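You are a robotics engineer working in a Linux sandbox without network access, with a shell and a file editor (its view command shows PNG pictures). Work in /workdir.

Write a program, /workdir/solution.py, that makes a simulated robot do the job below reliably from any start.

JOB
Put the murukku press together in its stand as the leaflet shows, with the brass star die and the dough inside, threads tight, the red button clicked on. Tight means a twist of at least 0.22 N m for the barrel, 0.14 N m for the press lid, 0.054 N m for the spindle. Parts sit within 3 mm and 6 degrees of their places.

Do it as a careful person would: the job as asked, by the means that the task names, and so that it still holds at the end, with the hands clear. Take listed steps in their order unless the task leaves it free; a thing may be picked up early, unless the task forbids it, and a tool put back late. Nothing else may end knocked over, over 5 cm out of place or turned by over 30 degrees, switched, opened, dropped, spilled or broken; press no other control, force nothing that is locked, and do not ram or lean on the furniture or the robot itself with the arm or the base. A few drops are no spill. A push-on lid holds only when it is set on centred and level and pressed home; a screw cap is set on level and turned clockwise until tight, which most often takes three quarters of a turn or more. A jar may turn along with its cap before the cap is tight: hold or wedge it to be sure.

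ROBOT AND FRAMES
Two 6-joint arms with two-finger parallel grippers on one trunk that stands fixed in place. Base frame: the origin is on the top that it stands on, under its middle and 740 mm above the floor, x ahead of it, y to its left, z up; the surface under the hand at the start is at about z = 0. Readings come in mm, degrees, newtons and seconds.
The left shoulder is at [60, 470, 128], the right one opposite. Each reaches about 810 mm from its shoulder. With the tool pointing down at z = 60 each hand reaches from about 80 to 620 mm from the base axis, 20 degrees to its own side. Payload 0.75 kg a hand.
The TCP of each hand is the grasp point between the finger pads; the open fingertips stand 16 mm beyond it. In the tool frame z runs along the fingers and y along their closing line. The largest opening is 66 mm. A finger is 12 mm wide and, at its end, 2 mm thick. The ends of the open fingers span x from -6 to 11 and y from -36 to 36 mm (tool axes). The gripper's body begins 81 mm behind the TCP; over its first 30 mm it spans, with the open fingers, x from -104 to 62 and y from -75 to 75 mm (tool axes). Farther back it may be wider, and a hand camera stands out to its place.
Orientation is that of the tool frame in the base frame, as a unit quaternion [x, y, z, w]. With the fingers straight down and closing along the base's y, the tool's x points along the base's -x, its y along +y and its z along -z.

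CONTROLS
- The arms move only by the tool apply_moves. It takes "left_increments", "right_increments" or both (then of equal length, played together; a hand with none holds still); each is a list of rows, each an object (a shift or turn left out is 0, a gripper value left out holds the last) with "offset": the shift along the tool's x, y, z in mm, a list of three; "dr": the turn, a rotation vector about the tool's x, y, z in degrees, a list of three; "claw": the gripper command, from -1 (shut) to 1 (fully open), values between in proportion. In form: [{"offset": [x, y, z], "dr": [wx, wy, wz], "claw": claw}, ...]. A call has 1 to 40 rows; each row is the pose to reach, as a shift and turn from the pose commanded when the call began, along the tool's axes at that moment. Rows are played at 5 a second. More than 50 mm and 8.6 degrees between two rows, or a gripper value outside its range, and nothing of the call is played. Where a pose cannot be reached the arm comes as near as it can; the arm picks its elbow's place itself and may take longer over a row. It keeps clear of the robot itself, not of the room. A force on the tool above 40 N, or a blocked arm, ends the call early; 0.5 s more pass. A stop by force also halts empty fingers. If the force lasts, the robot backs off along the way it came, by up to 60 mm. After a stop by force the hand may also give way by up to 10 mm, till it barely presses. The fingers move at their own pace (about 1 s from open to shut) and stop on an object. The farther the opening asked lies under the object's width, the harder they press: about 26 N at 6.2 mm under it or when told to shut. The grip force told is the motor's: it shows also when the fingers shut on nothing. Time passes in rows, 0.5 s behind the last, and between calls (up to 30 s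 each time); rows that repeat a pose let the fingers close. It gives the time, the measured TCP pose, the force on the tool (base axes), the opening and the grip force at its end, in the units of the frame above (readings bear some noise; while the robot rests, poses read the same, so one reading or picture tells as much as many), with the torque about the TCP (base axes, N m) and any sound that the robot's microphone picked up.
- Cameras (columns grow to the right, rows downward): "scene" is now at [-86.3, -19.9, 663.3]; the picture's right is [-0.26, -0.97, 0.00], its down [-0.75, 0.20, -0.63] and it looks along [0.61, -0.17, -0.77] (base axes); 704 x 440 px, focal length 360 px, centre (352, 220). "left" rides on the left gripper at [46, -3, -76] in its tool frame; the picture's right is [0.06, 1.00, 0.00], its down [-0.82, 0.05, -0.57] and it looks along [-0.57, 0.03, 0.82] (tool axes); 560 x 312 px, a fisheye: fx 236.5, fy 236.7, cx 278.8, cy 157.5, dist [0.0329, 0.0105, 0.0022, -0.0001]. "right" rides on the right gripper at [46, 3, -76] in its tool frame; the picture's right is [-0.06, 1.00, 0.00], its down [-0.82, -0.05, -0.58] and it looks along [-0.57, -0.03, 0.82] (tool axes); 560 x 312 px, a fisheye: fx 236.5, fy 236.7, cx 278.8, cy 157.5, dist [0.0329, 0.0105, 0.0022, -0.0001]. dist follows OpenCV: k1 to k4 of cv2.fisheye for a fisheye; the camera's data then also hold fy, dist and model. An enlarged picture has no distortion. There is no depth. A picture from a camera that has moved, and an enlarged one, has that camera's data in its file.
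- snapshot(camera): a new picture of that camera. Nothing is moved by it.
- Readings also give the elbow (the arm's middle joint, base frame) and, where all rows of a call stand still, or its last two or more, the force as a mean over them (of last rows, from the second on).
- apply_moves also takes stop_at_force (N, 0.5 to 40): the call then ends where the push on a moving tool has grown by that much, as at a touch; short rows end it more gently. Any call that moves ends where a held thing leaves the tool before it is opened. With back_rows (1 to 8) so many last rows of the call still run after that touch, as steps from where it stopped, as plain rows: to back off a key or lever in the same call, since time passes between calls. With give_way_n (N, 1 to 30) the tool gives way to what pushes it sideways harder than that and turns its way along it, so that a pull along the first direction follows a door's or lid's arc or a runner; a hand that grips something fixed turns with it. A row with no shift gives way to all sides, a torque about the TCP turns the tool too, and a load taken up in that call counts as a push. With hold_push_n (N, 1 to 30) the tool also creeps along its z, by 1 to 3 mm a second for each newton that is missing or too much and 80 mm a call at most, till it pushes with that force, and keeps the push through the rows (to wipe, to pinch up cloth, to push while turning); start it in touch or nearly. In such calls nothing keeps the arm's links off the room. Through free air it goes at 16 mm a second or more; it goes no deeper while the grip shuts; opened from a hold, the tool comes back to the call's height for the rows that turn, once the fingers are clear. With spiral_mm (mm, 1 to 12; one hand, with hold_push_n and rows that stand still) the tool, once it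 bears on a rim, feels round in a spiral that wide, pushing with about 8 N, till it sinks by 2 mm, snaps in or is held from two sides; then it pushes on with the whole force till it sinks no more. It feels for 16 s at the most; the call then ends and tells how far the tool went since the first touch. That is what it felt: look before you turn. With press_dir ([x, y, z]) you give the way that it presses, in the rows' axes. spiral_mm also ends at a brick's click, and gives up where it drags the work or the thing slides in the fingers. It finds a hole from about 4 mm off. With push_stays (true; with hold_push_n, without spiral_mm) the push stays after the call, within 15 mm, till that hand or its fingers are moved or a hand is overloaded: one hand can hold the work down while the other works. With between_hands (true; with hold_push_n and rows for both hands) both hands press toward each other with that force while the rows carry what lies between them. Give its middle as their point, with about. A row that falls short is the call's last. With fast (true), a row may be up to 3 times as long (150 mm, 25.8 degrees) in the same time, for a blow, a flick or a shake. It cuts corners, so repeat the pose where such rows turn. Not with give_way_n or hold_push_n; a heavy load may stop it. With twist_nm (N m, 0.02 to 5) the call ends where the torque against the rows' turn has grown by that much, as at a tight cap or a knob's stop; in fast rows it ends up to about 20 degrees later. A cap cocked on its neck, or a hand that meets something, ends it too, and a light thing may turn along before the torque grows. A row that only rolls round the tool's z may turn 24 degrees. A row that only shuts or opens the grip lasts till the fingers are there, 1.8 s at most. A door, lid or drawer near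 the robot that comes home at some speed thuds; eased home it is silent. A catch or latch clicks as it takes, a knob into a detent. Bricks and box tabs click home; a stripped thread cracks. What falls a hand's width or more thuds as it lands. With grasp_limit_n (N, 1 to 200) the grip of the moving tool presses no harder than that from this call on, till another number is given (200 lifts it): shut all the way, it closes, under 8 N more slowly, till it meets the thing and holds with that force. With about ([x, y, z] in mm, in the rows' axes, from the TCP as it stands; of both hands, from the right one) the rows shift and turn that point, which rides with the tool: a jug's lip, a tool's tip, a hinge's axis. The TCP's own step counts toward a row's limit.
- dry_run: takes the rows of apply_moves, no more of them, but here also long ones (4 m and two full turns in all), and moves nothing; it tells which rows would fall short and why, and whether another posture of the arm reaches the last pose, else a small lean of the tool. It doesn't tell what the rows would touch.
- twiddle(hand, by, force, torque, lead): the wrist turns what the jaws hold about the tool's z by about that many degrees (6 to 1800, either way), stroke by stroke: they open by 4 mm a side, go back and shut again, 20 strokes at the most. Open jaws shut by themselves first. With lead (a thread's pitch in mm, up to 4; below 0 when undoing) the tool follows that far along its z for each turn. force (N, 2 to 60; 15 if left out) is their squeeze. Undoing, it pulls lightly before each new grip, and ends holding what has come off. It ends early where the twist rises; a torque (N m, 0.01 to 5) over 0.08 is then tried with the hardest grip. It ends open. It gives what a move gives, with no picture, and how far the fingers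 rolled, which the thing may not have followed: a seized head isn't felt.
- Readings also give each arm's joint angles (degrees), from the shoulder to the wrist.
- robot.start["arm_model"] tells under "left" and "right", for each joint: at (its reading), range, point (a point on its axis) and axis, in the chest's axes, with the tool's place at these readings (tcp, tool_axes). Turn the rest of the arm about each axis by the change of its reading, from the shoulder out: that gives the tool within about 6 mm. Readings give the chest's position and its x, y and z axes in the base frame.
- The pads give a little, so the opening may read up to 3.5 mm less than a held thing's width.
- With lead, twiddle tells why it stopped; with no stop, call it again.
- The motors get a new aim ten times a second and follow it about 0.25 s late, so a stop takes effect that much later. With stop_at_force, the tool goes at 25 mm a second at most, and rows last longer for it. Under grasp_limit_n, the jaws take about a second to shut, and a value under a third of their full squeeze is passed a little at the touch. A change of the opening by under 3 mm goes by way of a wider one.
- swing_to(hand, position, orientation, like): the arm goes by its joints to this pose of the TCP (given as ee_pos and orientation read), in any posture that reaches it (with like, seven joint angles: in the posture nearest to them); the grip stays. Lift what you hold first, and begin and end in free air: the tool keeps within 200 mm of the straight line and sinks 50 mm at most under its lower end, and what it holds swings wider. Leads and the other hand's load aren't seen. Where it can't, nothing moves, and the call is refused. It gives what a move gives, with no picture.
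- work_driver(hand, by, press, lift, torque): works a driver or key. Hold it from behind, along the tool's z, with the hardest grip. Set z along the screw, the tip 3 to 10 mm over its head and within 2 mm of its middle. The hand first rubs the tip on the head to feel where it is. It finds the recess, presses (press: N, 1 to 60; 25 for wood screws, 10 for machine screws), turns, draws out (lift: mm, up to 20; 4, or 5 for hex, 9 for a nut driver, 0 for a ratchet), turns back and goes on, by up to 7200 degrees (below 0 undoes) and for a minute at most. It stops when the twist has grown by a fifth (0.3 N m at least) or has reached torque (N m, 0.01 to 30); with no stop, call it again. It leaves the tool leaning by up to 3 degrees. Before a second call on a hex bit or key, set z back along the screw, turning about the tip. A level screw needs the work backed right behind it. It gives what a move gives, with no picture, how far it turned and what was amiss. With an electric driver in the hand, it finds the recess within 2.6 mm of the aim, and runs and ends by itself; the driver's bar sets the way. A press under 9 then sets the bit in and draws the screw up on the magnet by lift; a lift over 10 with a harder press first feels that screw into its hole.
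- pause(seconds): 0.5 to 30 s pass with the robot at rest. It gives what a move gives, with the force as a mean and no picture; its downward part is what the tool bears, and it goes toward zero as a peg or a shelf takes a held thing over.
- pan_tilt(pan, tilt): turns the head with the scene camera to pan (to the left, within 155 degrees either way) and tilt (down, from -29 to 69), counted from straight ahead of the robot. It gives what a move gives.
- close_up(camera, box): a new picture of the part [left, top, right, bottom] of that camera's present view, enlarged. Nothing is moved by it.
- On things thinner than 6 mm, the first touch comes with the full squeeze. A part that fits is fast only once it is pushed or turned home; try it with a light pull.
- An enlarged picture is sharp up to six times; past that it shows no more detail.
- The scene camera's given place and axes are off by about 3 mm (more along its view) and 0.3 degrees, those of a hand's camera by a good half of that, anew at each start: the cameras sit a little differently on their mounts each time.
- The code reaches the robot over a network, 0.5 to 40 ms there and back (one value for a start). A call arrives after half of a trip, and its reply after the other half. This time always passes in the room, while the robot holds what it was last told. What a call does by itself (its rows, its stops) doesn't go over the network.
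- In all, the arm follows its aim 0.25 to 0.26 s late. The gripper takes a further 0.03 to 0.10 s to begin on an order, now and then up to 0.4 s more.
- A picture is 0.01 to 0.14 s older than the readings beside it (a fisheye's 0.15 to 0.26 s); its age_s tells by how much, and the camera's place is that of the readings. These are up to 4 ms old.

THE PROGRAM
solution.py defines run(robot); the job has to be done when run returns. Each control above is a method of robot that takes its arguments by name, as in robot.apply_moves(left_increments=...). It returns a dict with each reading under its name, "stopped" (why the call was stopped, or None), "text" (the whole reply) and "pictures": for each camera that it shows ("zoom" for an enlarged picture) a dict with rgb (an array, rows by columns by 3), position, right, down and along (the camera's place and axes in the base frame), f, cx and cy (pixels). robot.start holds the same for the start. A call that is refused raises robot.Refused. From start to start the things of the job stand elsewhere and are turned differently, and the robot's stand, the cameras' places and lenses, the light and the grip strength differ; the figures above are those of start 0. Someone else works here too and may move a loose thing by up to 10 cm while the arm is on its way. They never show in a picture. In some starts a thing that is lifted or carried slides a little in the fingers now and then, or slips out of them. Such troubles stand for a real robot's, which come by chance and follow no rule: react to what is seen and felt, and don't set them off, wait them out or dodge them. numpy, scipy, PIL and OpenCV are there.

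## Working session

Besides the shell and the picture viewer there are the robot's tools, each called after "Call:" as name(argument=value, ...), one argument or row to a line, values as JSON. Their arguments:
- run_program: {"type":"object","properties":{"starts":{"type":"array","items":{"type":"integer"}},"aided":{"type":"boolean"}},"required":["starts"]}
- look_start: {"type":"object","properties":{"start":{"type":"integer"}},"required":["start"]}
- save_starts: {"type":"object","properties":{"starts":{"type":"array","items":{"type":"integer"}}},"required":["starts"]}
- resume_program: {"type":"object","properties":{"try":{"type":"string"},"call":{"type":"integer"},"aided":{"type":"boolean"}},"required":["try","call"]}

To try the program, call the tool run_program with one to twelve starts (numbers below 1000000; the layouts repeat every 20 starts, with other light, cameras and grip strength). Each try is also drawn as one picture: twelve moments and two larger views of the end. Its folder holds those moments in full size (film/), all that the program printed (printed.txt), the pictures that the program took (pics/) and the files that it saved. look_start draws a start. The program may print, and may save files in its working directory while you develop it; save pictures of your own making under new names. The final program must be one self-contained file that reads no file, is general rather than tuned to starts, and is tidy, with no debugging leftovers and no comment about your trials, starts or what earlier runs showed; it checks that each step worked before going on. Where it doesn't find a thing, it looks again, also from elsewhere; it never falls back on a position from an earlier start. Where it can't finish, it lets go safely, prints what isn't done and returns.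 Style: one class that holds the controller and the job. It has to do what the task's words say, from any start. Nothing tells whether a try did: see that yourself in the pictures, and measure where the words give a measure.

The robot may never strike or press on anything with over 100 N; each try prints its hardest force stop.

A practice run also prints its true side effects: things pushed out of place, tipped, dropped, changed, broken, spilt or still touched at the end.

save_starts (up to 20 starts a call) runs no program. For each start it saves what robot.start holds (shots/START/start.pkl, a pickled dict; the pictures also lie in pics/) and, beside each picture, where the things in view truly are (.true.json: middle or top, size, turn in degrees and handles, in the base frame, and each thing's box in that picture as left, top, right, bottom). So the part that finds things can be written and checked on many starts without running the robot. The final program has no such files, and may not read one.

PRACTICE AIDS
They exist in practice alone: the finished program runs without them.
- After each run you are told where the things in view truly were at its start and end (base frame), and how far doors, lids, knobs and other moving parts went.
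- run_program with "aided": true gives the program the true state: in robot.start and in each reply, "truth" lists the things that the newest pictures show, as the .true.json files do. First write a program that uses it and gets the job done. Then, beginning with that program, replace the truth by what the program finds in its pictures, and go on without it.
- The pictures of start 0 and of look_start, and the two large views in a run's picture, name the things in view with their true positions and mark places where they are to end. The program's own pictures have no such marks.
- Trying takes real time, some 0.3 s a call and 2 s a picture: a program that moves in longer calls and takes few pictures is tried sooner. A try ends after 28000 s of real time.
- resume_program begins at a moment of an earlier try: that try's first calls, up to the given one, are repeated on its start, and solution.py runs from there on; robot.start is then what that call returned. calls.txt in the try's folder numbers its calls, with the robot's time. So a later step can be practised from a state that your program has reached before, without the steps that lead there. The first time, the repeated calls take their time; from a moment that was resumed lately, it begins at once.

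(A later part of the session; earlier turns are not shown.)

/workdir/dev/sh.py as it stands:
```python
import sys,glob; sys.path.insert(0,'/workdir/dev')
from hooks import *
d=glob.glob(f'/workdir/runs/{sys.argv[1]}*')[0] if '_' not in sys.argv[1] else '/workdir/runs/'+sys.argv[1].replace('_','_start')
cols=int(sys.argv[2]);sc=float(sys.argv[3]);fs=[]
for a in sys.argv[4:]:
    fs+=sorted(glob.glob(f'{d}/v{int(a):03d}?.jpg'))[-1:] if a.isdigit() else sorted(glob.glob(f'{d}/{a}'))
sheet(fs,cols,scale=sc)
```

```bash
cd /workdir; awk '/^v58 /,/^v71 /' runs/021_start17/looks.txt | cut -c1-220; echo; awk '/^v164 /,/^v177 /' runs/021_start17/looks.txt | cut -c1-220; python3 dev/sh.py 021_17 4 0.7 167 168 169 170 171 172 173 176
```

```text
v58 c211 l dough dH [-0.6  0.  -0.8] 0.2d dough:0.94/409 rest 0.86 [349.8 -97.1 11.4] tilt 0.0,0.3 yaw -1 T[349.0, -97.0] z[12.0, 72.0] y-143 t0
v59 c216 l barrel dH [-0.5  0.6 -0.2] 0.3d barrel:0.66/386 dough:0.97/385 rest 0.82 held [394.8 83.5 165.1] tilt 0.8,0.3 yaw 10 T[394.0, 83.0] z[166.0, 227.0] y-133 t1
v60 c220 l barrel dH [-0.1 -0.   0.2] 0.2d barrel:0.93/328 dough:0.98/284 rest 0.78 held [395.2 81.1 145.9] tilt -0.3,0.2 yaw 10 T[394.0, 81.0] z[147.0, 207.0] y-133 t0
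    miss 0.5 -0.1
v61 c222 l barrel dH [-0.4  0.1  0. ] 0.1d barrel:0.95/371 dough:0.88/313 rest 0.83 held [417.4 68.9 108.3] tilt -26.9,18.9 yaw 13 T[396.0, 82.0] z[100.0, 161.0] y-132 t1
    miss 24.7 62.2
v62 c229 l barrel dH [ 0.9 -0.  -0.9] 0.5d barrel:0.83/76 dough:0.52/370 rest 0.35 held [387.4 88.4 135.2] tilt -4.7,4.7 yaw 1 T[374.0, 97.0] z[138.0, 209.0] y-133 t17
    miss 11.2 -10.9
v63 c236 l barrel dH [-0.4  0.9  0.9] 0.2d barrel:0.98/271 dough:1.00/261 rest 0.91 held [374.0 111.3 146.6] tilt -5.8,-2.2 yaw 8 T[367.0, 104.0] z[144.0, 211.0] y-121 t10
    miss 37.4 0.5
v64 c243 l barrel dH [-0.2  0.3  0.4] 0.3d barrel:0.98/194 dough:1.00/317 rest 0.95 held [363.9 107.7 139.4] tilt 0.9,-1.9 yaw 9 T[363.0, 98.0] z[135.0, 207.0] y-119 t16
    miss 41.6 -6.6
v66 c259 l dough dH [0.1 0.  0.5] 0.4d dough:0.89/449 rest 0.82 [343.5 178.0 29.0] tilt -50.5,-27.1 yaw -62 T[316.0, 161.0] z[4.0, 58.0] y119 t90
v67 c261 l dough dH [ 0.  -0.1  0.2] 0.0d dough:0.95/365 rest 0.00 [343.7 178.0 27.9] tilt -50.5,-27.0 yaw -62 T[316.0, 161.0] z[4.0, 58.0] y119 t90
v68 c263 l dough dH [-0.1  0.2  0. ] 0.3d dough:0.89/353 rest 0.00 [343.7 178.0 27.9] tilt -50.5,-27.0 yaw -62 T[316.0, 161.0] z[4.0, 58.0] y119 t90
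v69 c265 l dough dH [ 1.3  0.5 -0.5] 0.2d dough:0.90/362 rest 0.00 [343.7 178.0 27.9] tilt -50.5,-27.0 yaw -62 T[316.0, 161.0] z[4.0, 58.0] y119 t90
v70 c267 l dough dH [-0.4 -0.2 -0.1] 0.2d dough:0.88/351 rest 0.00 [343.7 178.0 27.9] tilt -50.5,-27.0 yaw -62 T[316.0, 161.0] z[4.0, 58.0] y119 t90
v71 c272 l barrel dH [-1.   1.4 -0.3] 0.6d barrel:0.70/50 dough:0.85/445 rest 0.80 held [390.2 84.1 166.3] tilt 0.7,2.3 yaw 26 T[390.0, 82.0] z[162.0, 223.0] y174 t2

v164 c600 r spindle dH [0.5 0.1 0. ] 0.1d spindle:0.93/500 rest 0.00 [416.3 -168.7 12.4] tilt -0.8,-1.1 yaw 12 T[415.0, -170.0] z[12.0, 106.0] y-90 t0
v165 c605 r lid dH [-0.2  0.9  2.2] 0.4d lid:0.97/76 spindle:0.96/536 rest 0.89 held [398.8 80.4 176.8] tilt 0.2,0.7 yaw 21 T[398.0, 80.0] z[176.0, 270.0] y-92 t1
v166 c612 r lid dH [-0.   0.9  0.6] 0.2d lid:0.99/160 spindle:1.00/377 rest 0.87 held [396.5 81.9 161.0] tilt -0.5,-0.3 yaw 11 T[395.0, 80.0] z[161.0, 255.0] y-103 t0
    miss 1.4 -1.0
v167 c619 r lid dH [0.3 0.1 0.8] 0.3d lid:0.99/173 spindle:1.00/371 rest 0.88 held [396.4 81.5 159.5] tilt -0.4,-0.3 yaw 10 T[395.0, 80.0] z[159.0, 253.0] y-104 t0
    miss 1.1 -2.5
v168 c626 r lid dH [-0.4  0.7  0.9] 0.3d lid:0.98/134 spindle:0.99/371 rest 0.92 held [396.1 83.1 163.6] tilt -0.4,-0.6 yaw 10 T[394.0, 80.0] z[162.0, 256.0] y-104 t0
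    miss 2.3 1.6
v169 c629 r lid dH [-0.4 -0.3 -0.3] 0.0d lid:0.99/169 spindle:1.00/374 rest 0.90 held [396.9 81.5 159.7] tilt 0.1,-0.1 yaw 10 T[396.0, 80.0] z[159.0, 253.0] y-105 t1
    miss 1.4 0.6
v170 c632 r lid dH [-0.2  0.8  0.6] 0.2d lid:0.98/168 spindle:0.98/375 rest 0.81 held [397.0 81.3 159.5] tilt -0.1,-0.1 yaw -1 T[396.0, 80.0] z[159.0, 253.0] y-116 t1
v171 c635 r lid dH [-0.3  1.2  1.5] 0.6d lid:0.99/170 spindle:0.98/376 rest 0.97 held [396.8 81.2 159.3] tilt -0.4,-0.2 yaw -12 T[395.0, 80.0] z[159.0, 253.0] y-127 t0
v172 c638 r lid dH [-1.4  3.5  3.3] 1.0d lid:0.54/187 spindle:0.97/376 rest 0.98 held [390.9 78.0 162.9] tilt -2.5,-3.6 yaw -21 T[389.0, 72.0] z[159.0, 255.0] y-138 t3
v173 c641 r lid dH [-0.9  0.9  0.8] 0.3d lid:0.31/270 spindle:0.99/385 rest 0.98 held [387.5 61.7 164.1] tilt -4.2,-10.5 yaw -29 T[383.0, 50.0] z[159.0, 257.0] y-149 t11
v174 c642 r lid dH [-0.1  0.   0.1] 0.0d lid:0.31/264 spindle:0.99/376 rest 0.99 held [387.4 61.7 164.2] tilt -4.1,-10.4 yaw -29 T[384.0, 50.0] z[159.0, 257.0] y-149 t11
    miss 20.7 5.2
v175 c644 r lid dH [ 0.4 -1.7  0.1] 0.4d lid:0.29/259 spindle:0.99/370 rest 0.98 held [387.8 62.2 164.1] tilt -4.0,-9.1 yaw -28 T[384.0, 53.0] z[159.0, 257.0] y-149 t10
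    miss 20.2 5.0
v176 c650 r spindle dH [0. 0. 0.] 0.0d spindle:0.27/683 rest 0.68  T[395.0, 80.0] z[159.0, 253.0] y-131 t0
v178 c664 l None dH [0.2 0.2 0. ] 0.3d  rest 0.80  
v179 c666 l None dH [-0.3  0.   0.4] 0.3d  rest 0.74  
v180 c668 l None dH [ 0.2 -0.3 -0. ] 0.4d  rest 0.79  
v181 c671 r None dH [0.4 0.8 1.1] 0.2d  rest 0.85  
v182 c675 l spindle dH [0. 0. 0.] 0.0d spindle:0.14/629 rest 0.00  T[395.0, 80.0] z[159.0, 253.0] y-131 t0
v184 c688 l None dH [0.3 0.9 0.1] 0.3d  rest 0.80  
v185 c690 l None dH [-0.1 -0.1  0.4] 0.2d  rest 0.76  
v186 c692 l None dH [ 0.4 -0.1 -0.1] 0.3d  rest 0.78  
v187 c695 r None dH [0.3 0.5 0.4] 0.2d  rest 0.87  
v188 c699 l spindle dH [0. 0. 0.] 0.0d spindle:0.15/632 rest 0.00  T[395.0, 80.0] z[159.0, 253.0] y-131 t0
v190 c712 l None dH [ 0.1  0.3 -0.2] 0.3d  rest 0.81  
v191 c714 l None dH [-0.2 -0.   0.4] 0.2d  rest 0.76  
v192 c716 l None dH [ 0.5 -0.4  0.6] 0.3d  rest 0.80  
v193 c719 r None dH [0.5 0.6 0.7] 0.1d  rest 0.84  
v194 c724 l spindle dH [0. 0. 0.] 0.0d spindle:0.00/667 rest 0.90  T[395.0, 80.0] z[159.0, 253.0] y-131 t0
v196 c738 l None dH [ 0.3 -0.1 -0.3] 0.2d  rest 0.80  
v197 c740 l None dH [-0.3  0.3  0.2] 0.2d  rest 0.77  
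v198 c742 l None dH [ 0.5 -0.2  0.2] 0.3d  rest 0.78  
v199 c745 r None dH [0.3 0.3 0.9] 0.1d  rest 0.86  
v200 c747 r None dH [-0.6 -0.7  0.7] 0.5d  rest 0.89  
v201 c749 r None dH [-0.2  0.4  0.5] 0.1d  rest 0.91  
v202 c754 l spindle dH [ 0.5 -0.8  0.7] 0.3d spindle:0.89/719 rest 0.81 [395.3 81.3 157.8] tilt 0.5,-0.7 yaw 30 T[395.0, 80.0] z[159.0, 253.0] y-131 t0
v203 c756 l spindle dH [ 0.2 -0.3  0.4] 0.1d spindle:0.93/565 rest 0.98 [395.3 81.3 157.8] tilt 0.5,-0.7 yaw 30 T[395.0, 80.0] z[159.0, 253.0] y-131 t0
v204 c758 l spindle dH [-0.2 -0.2 -0. ] 0.1d spindle:0.94/542 rest 0.95 [395.3 81.3 157.8] tilt 0.5,-0.7 yaw 30 T[395.0, 80.0] z[159.0, 253.0] y-131 t0
v205 c763 l lid dH [1.1 0.2 0.2] 0.3d lid:0.37/506 spindle:0.93/495 rest 0.64 held [399.1 76.4 175.6] tilt -1.4,2.0 yaw 44 T[396.0, 78.0] z[175.0, 270.0] y-130 t2
v206 c770 l lid dH [-0.2  2.2  0.2] 0.4d lid:0.48/355 spindle:0.97/352 rest 0.64 held [395.1 81.1 169.6] tilt 0.1,0.9 yaw 31 T[394.0, 79.0] z[169.0, 263.0] y-145 t0
    miss 0.7 7.6
v207 c777 l lid dH [ 1.1 -0.1  0.2] 0.4d lid:0.48/364 spindle:0.99/353 rest 0.67 held [395.9 80.0 169.3] tilt 0.2,0.7 yaw 30 T[394.0, 78.0] z[169.0, 263.0] y-146 t0
    miss 0.8 7.3
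v208 c784 l lid dH [-0.2  0.1 -0.5] 0.2d lid:0.44/385 spindle:0.89/329 rest 0.65 held [394.6 83.5 168.1] tilt 1.9,-1.6 yaw 34 T[394.0, 80.0] z[168.0, 263.0] y-148 t1
    miss 2.9 6.0
v209 c787 l lid dH [ 1.2 -1.2 -0.8] 0.2d lid:0.54/378 spindle:0.89/194 rest 0.66 held [405.5 59.2 133.4] tilt -10.4,23.3 yaw 37 T[395.0, 81.0] z[168.0, 263.0] y-151 t1
    miss 23.7 -25.7
v210 c794 l lid dH [ 3.7 -0.3 -2.9] 0.2d lid:0.71/86 spindle:0.77/245 rest 0.85 held [376.2 122.4 133.7] tilt 3.0,-8.7 yaw 28 T[384.0, 86.0] z[169.0, 264.0] y-155 t2
    miss 45.9 -28.3
v211 c801 l lid dH [ 0.8 -3.2  1.5] 0.6d lid:0.29/221 spindle:0.78/298 rest 0.69 held [386.1 91.6 156.0] tilt 0.8,-2.5 yaw 29 T[393.0, 71.0] z[192.0, 288.0] y-154 t4
    miss 14.4 -6.0
v213 c821 l None dH [ 0.2 -0.3  0.4] 0.3d  rest 0.72  
v214 c823 l None dH [-0.2 -0.  -0.1] 0.2d  rest 0.73  
v215 c825 l None dH [1.3 0.1 1.2] 0.3d  rest 0.70  
v216 c828 r None dH [ 0.2 -0.2  0.4] 0.2d  rest 0.79  
v217 c832 l spindle dH [0. 0. 0.] 0.0d spindle:0.04/626 rest 0.00  T[405.0, 59.0] z[169.0, 263.0] y-153 t0
```

View /workdir/tmp/a.png

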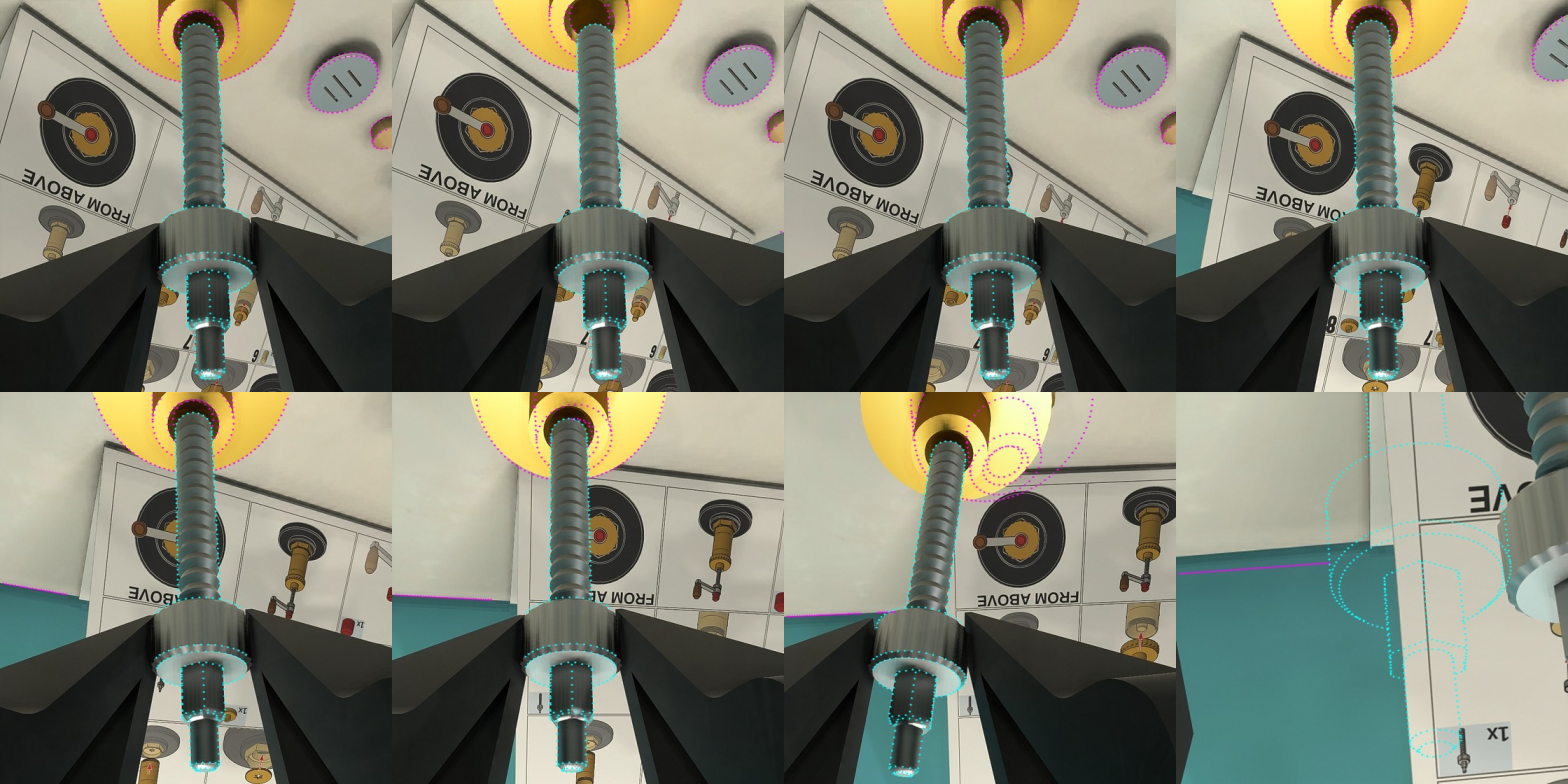

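```bash
cd /workdir; grep -A22 -E "^(633|636|639) " runs/021_start17/replies.txt | grep -E "^[0-9]+ |right_joint|short|reach" | cut -c1-200; echo; awk '/^v28 /,/^v39 /' runs/021_start13/looks.txt | cut -c1-200; grep -A22 -E "^(104|105|125|126) " runs/021_start13/replies.txt | grep -E "^[0-9]+ |left_grip" | cut -c1-200; python3 dev/sh.py 021_13 4 0.7 30 31 32 36 37 38 39 57
```

```text
633 apply_moves {'right_increments': 6} time: 860.9
right_joint angles: [67.1, 50.8, 0.0, 16.4, -27.4, 83.7, 36.5]
634 apply_moves {'right_increments': 3} time: 862.1
636 apply_moves {'right_increments': 6} time: 864.5
right_joint angles: [69.3, 52.3, 0.0, 13.8, -33.8, 88.9, 47.3]
637 apply_moves {'right_increments': 3} time: 865.7
639 apply_moves {'right_increments': 6} time: 868.1
right_joint angles: [70.2, 52.4, 0.0, 14.7, -37.5, 95.4, 55.9]
640 apply_moves {'right_increments': 3} time: 869.3

v28 c95 l star die dH [ 6.4  0.4 -4.3] 0.4d star die:1.00/451 rest 0.91 [375.9 277.1 21.6] tilt -0.2,0.2 yaw 0 T[375.0, 280.0] z[24.0, 27.0] y-90 t0
v29 c97 l star die dH [0.6 1.3 3.4] 0.2d star die:1.00/359 rest 0.00 [375.9 277.1 21.6] tilt -0.2,0.2 yaw 0 T[375.0, 280.0] z[24.0, 27.0] y-90 t0
v30 c99 l star die dH [-1.2 -1.4 -4.3] 0.2d star die:1.00/356 rest 0.00 [375.9 277.1 21.6] tilt -0.2,0.2 yaw 0 T[375.0, 280.0] z[24.0, 27.0] y-90 t0
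v31 c101 l star die dH [-0.6 -0.9 -3.1] 0.2d star die:1.00/355 rest 0.00 [375.9 277.1 21.6] tilt -0.2,0.2 yaw 0 T[375.0, 280.0] z[24.0, 27.0] y-90 t0
v32 c103 l star die dH [ 0.6 -0.5  1.1] 0.3d star die:1.00/356 rest 0.00 [375.9 277.1 21.6] tilt -0.2,0.2 yaw 0 T[375.0, 280.0] z[24.0, 27.0] y-90 t0
v34 c120 l star die dH [ 0.9  0.3 -0. ] 0.2d star die:1.00/447 rest 0.93 [375.5 279.6 22.1] tilt -0.4,0.1 yaw 0 T[374.0, 282.0] z[24.0, 27.0] y-86 t0
v35 c122 l star die dH [-0.4  1.1  2.1] 0.0d star die:1.00/359 rest 0.00 [375.5 279.6 22.1] tilt -0.4,0.1 yaw 0 T[374.0, 282.0] z[24.0, 27.0] y-86 t0
v36 c124 l star die dH [-0.2 -0.6  0.1] 0.4d star die:1.00/355 rest 0.00 [375.5 279.6 22.1] tilt -0.4,0.1 yaw 0 T[374.0, 282.0] z[24.0, 27.0] y-86 t0
v37 c129 l cup dH [ 4.6  1.  -0.4] 0.3d cup:0.85/1032 star die:0.98/402 rest 0.72 held [349.9 30.1 82.4] tilt 0.2,-0.4 yaw -20 T[349.0, 33.0] z[83.0, 87.0] y-107 t1
v38 c136 l cup dH [-0.1 -0.6 -1. ] 0.3d cup:0.98/762 star die:1.00/292 rest 0.87 held [345.2 27.6 64.4] tilt -1.1,1.2 yaw -20 T[344.0, 31.0] z[66.0, 71.0] y-107 t1
    miss 0.6 -1.1
v39 c140 l star die dH [ 0.3  0.5 -1.1] 0.7d star die:0.99/285 rest 0.86 [345.3 27.0 41.8] tilt -0.6,2.7 yaw -20 T[344.0, 29.0] z[43.0, 46.0] y-106 t0
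104 apply_moves {'left_increments': 1, 'grasp_limit_n': 200} time: 150.2
left_gripper_width: 45.2
left_grip_force: 33.1
105 apply_moves {'left_increments': 3} time: 151.3
left_gripper_width: 38.9
left_grip_force: 0.0
106 apply_moves {'left_increments': 22} time: 152.4
125 apply_moves {'left_increments': 1, 'grasp_limit_n': 200} time: 187.1
left_gripper_width: 43.4
left_grip_force: 32.7
126 apply_moves {'left_increments': 3} time: 188.2
left_gripper_width: 43.5
left_grip_force: 32.7
127 apply_moves {'left_increments': 24} time: 193.6
```

View /workdir/tmp/a.png

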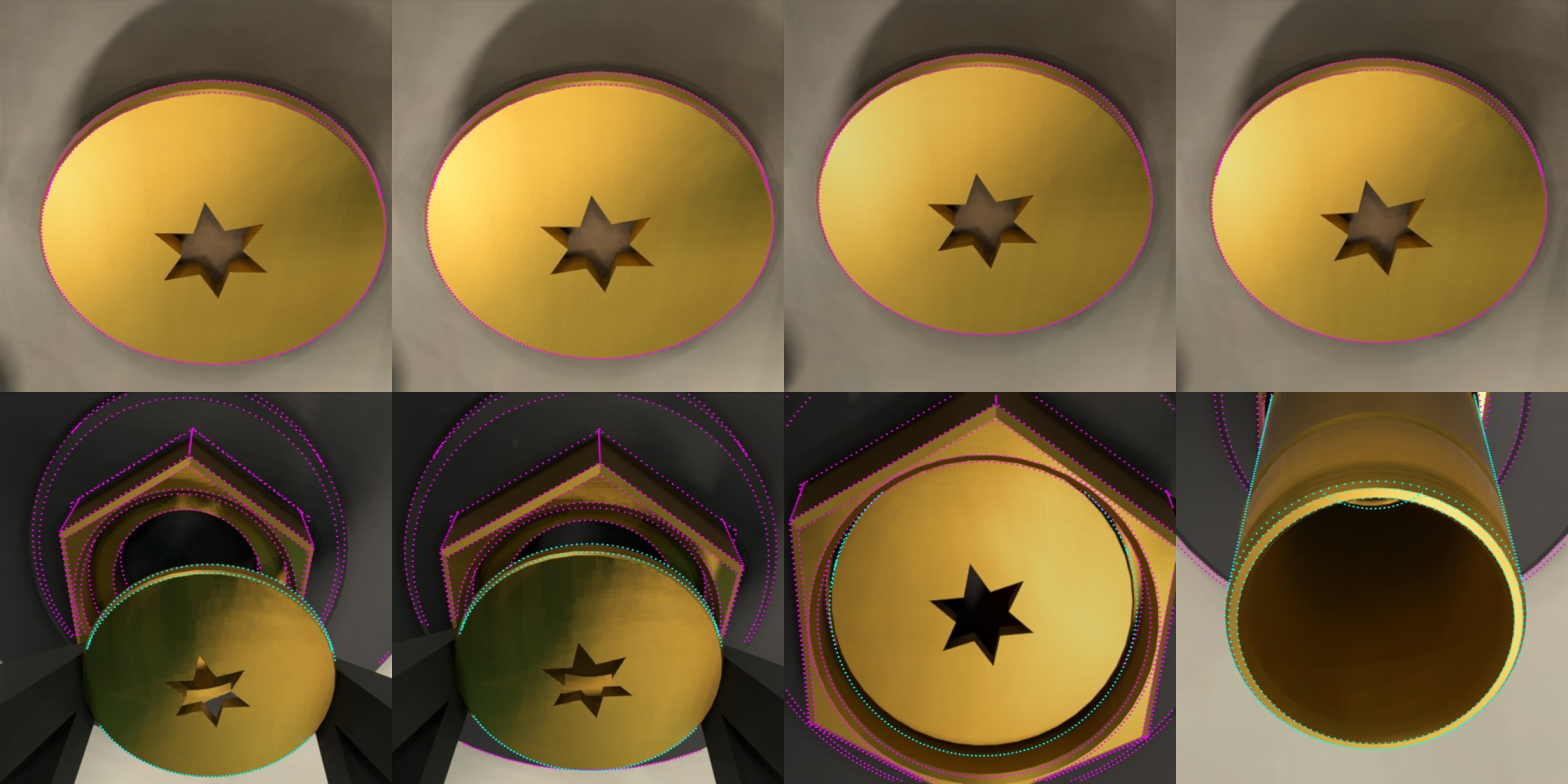

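```bash
cd /workdir; free -m; ls -la --time-style=full-iso runs/021_start17/v001s.jpg runs/021_start17/log.txt runs/021_start5/log.txt runs/021_start13/log.txt | awk '{print $7,$9}'; du -sh runs; df -h . | tail -1; awk '/^v10 /,/^v23 /' runs/021_start17/looks.txt | cut -c1-200;  awk '/^v9 /,/^v27 /' runs/021_start13/looks.txt | cut -c1-200
```

```text
               total        used        free      shared  buff/cache   available
Mem:            3987         347        3345          13         519        3639
Swap:              0           0           0
21:41:41.731454158 runs/021_start13/log.txt
22:14:44.234089004 runs/021_start17/log.txt
21:23:08.747415799 runs/021_start17/v001s.jpg
21:29:05.631428099 runs/021_start5/log.txt
2.2G	runs
/dev/vda        252G  3.7G   78G   5% /
v10 c29 l cup dH [-0.   0.3  0.2] 0.1d cup:0.99/2065 rest 0.98 [201.5 -57.0 12.5] tilt 0.2,0.3 yaw 44 T[202.0, -59.0] z[12.0, 36.0] y104 t0
v11 c34 l stand dH [ 0.7 -2.4 -1.9] 0.3d stand:0.65/960 cup:0.96/2265 rest 0.89 held [397.4 81.0 65.4] tilt 0.7,1.0 yaw 90 T[397.0, 81.0] z[66.0, 91.0] y150 t1
v12 c41 l stand dH [ 0.7 -0.5 -1. ] 0.8d stand:0.91/557 cup:0.98/1667 rest 0.00 held [396.0 80.3 42.8] tilt 0.0,0.5 yaw 90 T[394.0, 81.0] z[44.0, 69.0] y150 t1
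    miss 0.6 -1.2
v13 c43 l stand dH [-0.4 -0.2  0.6] 0.3d stand:0.90/557 cup:0.98/1605 rest 0.00 held [396.2 79.7 36.7] tilt -0.4,0.1 yaw 90 T[395.0, 80.0] z[37.0, 62.0] y149 t1
    miss 1.2 6.6
v14 c48 l stand dH [ 0.6 -0.  -1.2] 0.6d stand:0.91/544 cup:0.99/1662 rest 0.00 held [395.9 80.7 43.2] tilt -0.2,0.1 yaw 90 T[394.0, 81.0] z[44.0, 70.0] y149 t1
    miss 0.3 -0.9
v15 c50 l stand dH [-0.2  0.2  0.6] 0.2d stand:0.89/545 cup:0.98/1624 rest 0.00 held [396.1 78.9 38.8] tilt -0.4,0.3 yaw 90 T[395.0, 79.0] z[40.0, 65.0] y149 t1
    miss 1.9 8.7
v16 c57 l stand dH [ 0.3 -0.1 -0.9] 0.3d stand:0.84/538 cup:0.98/1634 rest 0.00 held [396.4 79.5 44.0] tilt -0.3,0.2 yaw 90 T[395.0, 79.0] z[45.0, 71.0] y149 t1
    miss 1.4 -0.1
v17 c61 l stand dH [-0.3 -0.2 -0.1] 0.2d stand:0.88/533 cup:0.98/1647 rest 0.00 held [396.0 80.4 43.9] tilt -0.0,0.3 yaw 90 T[395.0, 80.0] z[45.0, 71.0] y148 t1
    miss 0.6 -0.2
v18 c63 l stand dH [-0.  -0.1 -0. ] 0.2d stand:0.88/556 cup:0.98/1602 rest 0.00 held [397.4 79.5 37.3] tilt -0.5,0.5 yaw 90 T[396.0, 80.0] z[39.0, 64.0] y148 t1
    miss 2.2 7.2
v19 c67 l stand dH [-0.  -0.5 -0.4] 0.2d stand:0.84/511 cup:0.98/1632 rest 0.00 held [396.1 80.5 45.5] tilt -0.2,0.4 yaw 90 T[395.0, 81.0] z[47.0, 72.0] y149 t1
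    miss 0.6 1.4
v20 c69 l stand dH [0.4 0.1 0.3] 0.2d stand:0.88/555 cup:0.98/1626 rest 0.00 held [396.7 80.3 37.8] tilt -0.3,0.3 yaw 90 T[395.0, 80.0] z[39.0, 64.0] y149 t1
    miss 1.2 7.8
v21 c75 l stand dH [ 0.3 -0.  -0.4] 0.3d stand:0.90/537 cup:0.98/1662 rest 0.00 held [396.1 81.0 43.9] tilt 0.2,0.2 yaw 91 T[394.0, 81.0] z[45.0, 71.0] y149 t1
    miss 0.5 -0.1
v22 c77 l stand dH [-0.1 -0.4  0. ] 0.2d stand:0.88/558 cup:0.98/1605 rest 0.00 held [396.3 79.5 36.5] tilt -0.4,-0.0 yaw 90 T[395.0, 79.0] z[37.0, 63.0] y148 t1
    miss 1.5 6.4
v23 c81 l cup dH [-0.2 -0.4  0.1] 1.3d cup:0.93/2143 rest 0.75 [396.0 79.9 29.1] tilt -0.0,0.1 yaw 89 T[395.0, 80.0] z[30.0, 54.0] y149 t0
v9 c28 r cup dH [ 0.1 -0.2 -0.1] 0.1d cup:0.99/2055 rest 0.86 [163.0 -136.5 14.0] tilt 0.0,0.1 yaw 17 T[165.0, -134.0] z[12.0, 36.0] y77 t0
v10 c33 r stand dH [ 1.6  1.9 -2.9] 0.6d stand:0.80/877 cup:0.97/2264 rest 0.89 held [344.6 31.6 59.3] tilt 0.2,0.0 yaw 30 T[344.0, 32.0] z[60.0, 85.0] y90 t1
v11 c40 r stand dH [ 0.7  0.8 -1.4] 0.4d stand:0.97/567 cup:0.99/1687 rest 0.00 held [345.7 28.7 40.4] tilt 0.1,-0.1 yaw 30 T[345.0, 29.0] z[42.0, 67.0] y90 t1
    miss 1.0 -3.6
v12 c43 r stand dH [-0.1  0.1 -0.3] 0.2d stand:0.94/551 cup:0.99/1675 rest 0.00 held [345.0 27.9 42.2] tilt 0.1,-0.1 yaw 30 T[344.0, 29.0] z[44.0, 69.0] y90 t1
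    miss 0.2 -1.7
v13 c45 r stand dH [ 0.2 -0.2  0.6] 0.1d stand:0.96/556 cup:0.98/1626 rest 0.00 held [346.5 28.8 38.4] tilt -0.5,-0.5 yaw 30 T[346.0, 29.0] z[40.0, 64.0] y89 t0
    miss 1.7 8.4
v14 c52 r stand dH [ 0.8  0.7 -0.7] 0.3d stand:0.92/538 cup:0.99/1640 rest 0.00 held [346.6 30.2 44.8] tilt -0.3,-0.5 yaw 30 T[345.0, 31.0] z[46.0, 71.0] y90 t1
    miss 2.7 0.8
v15 c54 r stand dH [-0.3  0.5 -0.1] 0.3d stand:0.95/578 cup:0.99/1667 rest 0.00 held [344.3 28.6 44.6] tilt 0.2,0.0 yaw 30 T[343.0, 28.0] z[46.0, 72.0] y90 t1
    miss 0.8 0.7
v16 c56 r stand dH [-0.3 -0.6  0.7] 0.2d stand:0.94/554 cup:0.98/1632 rest 0.00 held [344.7 29.8 38.9] tilt -0.1,-0.7 yaw 30 T[344.0, 30.0] z[40.0, 65.0] y90 t1
    miss 1.6 8.9
v17 c63 r stand dH [ 0.4 -0.3 -1.3] 0.2d stand:0.97/550 cup:0.98/1699 rest 0.00 held [345.0 27.2 42.4] tilt 0.1,0.1 yaw 30 T[344.0, 29.0] z[44.0, 70.0] y89 t1
    miss 0.9 -1.6
v18 c65 r stand dH [-0.1  0.5  0.9] 0.3d stand:0.94/566 cup:0.98/1633 rest 0.00 held [345.0 29.6 37.6] tilt -0.1,-0.4 yaw 30 T[344.0, 30.0] z[39.0, 64.0] y90 t1
    miss 1.5 7.6
v19 c69 r stand dH [-0.2  0.3 -0.8] 0.3d stand:0.94/573 cup:0.99/1675 rest 0.00 held [344.2 28.2 44.9] tilt 0.1,-0.1 yaw 30 T[344.0, 29.0] z[47.0, 72.0] y89 t1
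    miss 0.8 0.9
v20 c71 r stand dH [0.5 0.4 1. ] 0.4d stand:0.95/562 cup:0.98/1641 rest 0.00 held [345.3 28.7 38.9] tilt -0.3,-0.2 yaw 30 T[345.0, 29.0] z[39.0, 64.0] y89 t1
    miss 0.7 8.9
v21 c74 r stand dH [-0.2  0.1 -0.3] 0.2d stand:0.95/573 cup:0.99/1673 rest 0.00 held [344.1 28.5 43.8] tilt 0.1,-0.4 yaw 30 T[343.0, 29.0] z[45.0, 70.0] y89 t1
    miss 0.9 -0.1
v22 c76 r stand dH [ 0.2  0.  -0.5] 0.1d stand:0.97/534 cup:0.98/1581 rest 0.00 held [344.7 27.0 38.0] tilt 0.0,0.1 yaw 30 T[344.0, 28.0] z[39.0, 64.0] y89 t1
    miss 1.2 8.0
v23 c78 r stand dH [-0.7 -1.3 -3.1] 0.5d stand:0.97/474 cup:0.98/1670 rest 0.00 held [343.9 26.5 42.5] tilt 0.2,0.2 yaw 30 T[344.0, 29.0] z[47.0, 72.0] y89 t1
    miss 2.0 -1.5
v24 c80 r stand dH [0.3 0.8 2.3] 0.3d stand:0.91/534 cup:0.98/1678 rest 0.00 held [345.6 28.4 46.7] tilt -0.3,-0.4 yaw 30 T[345.0, 30.0] z[49.0, 74.0] y89 t0
    miss 0.7 2.7
v25 c85 r stand dH [0.2 0.5 0.2] 0.3d stand:0.94/570 cup:0.99/1667 rest 0.00 held [345.3 28.9 43.3] tilt -0.0,-0.2 yaw 30 T[345.0, 30.0] z[45.0, 70.0] y89 t1
    miss 0.9 -0.7
v26 c87 r stand dH [0.5 0.2 1.2] 0.3d stand:0.95/562 cup:0.97/1582 rest 0.00 held [345.5 28.8 34.6] tilt -0.3,0.0 yaw 30 T[345.0, 30.0] z[35.0, 60.0] y89 t1
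    miss 0.9 4.7
v27 c91 r cup dH [-0.6  0.3 -1.7] 0.8d cup:0.92/2154 rest 0.83 [345.2 28.8 27.6] tilt 0.1,0.1 yaw 30 T[345.0, 30.0] z[30.0, 54.0] y89 t0
```

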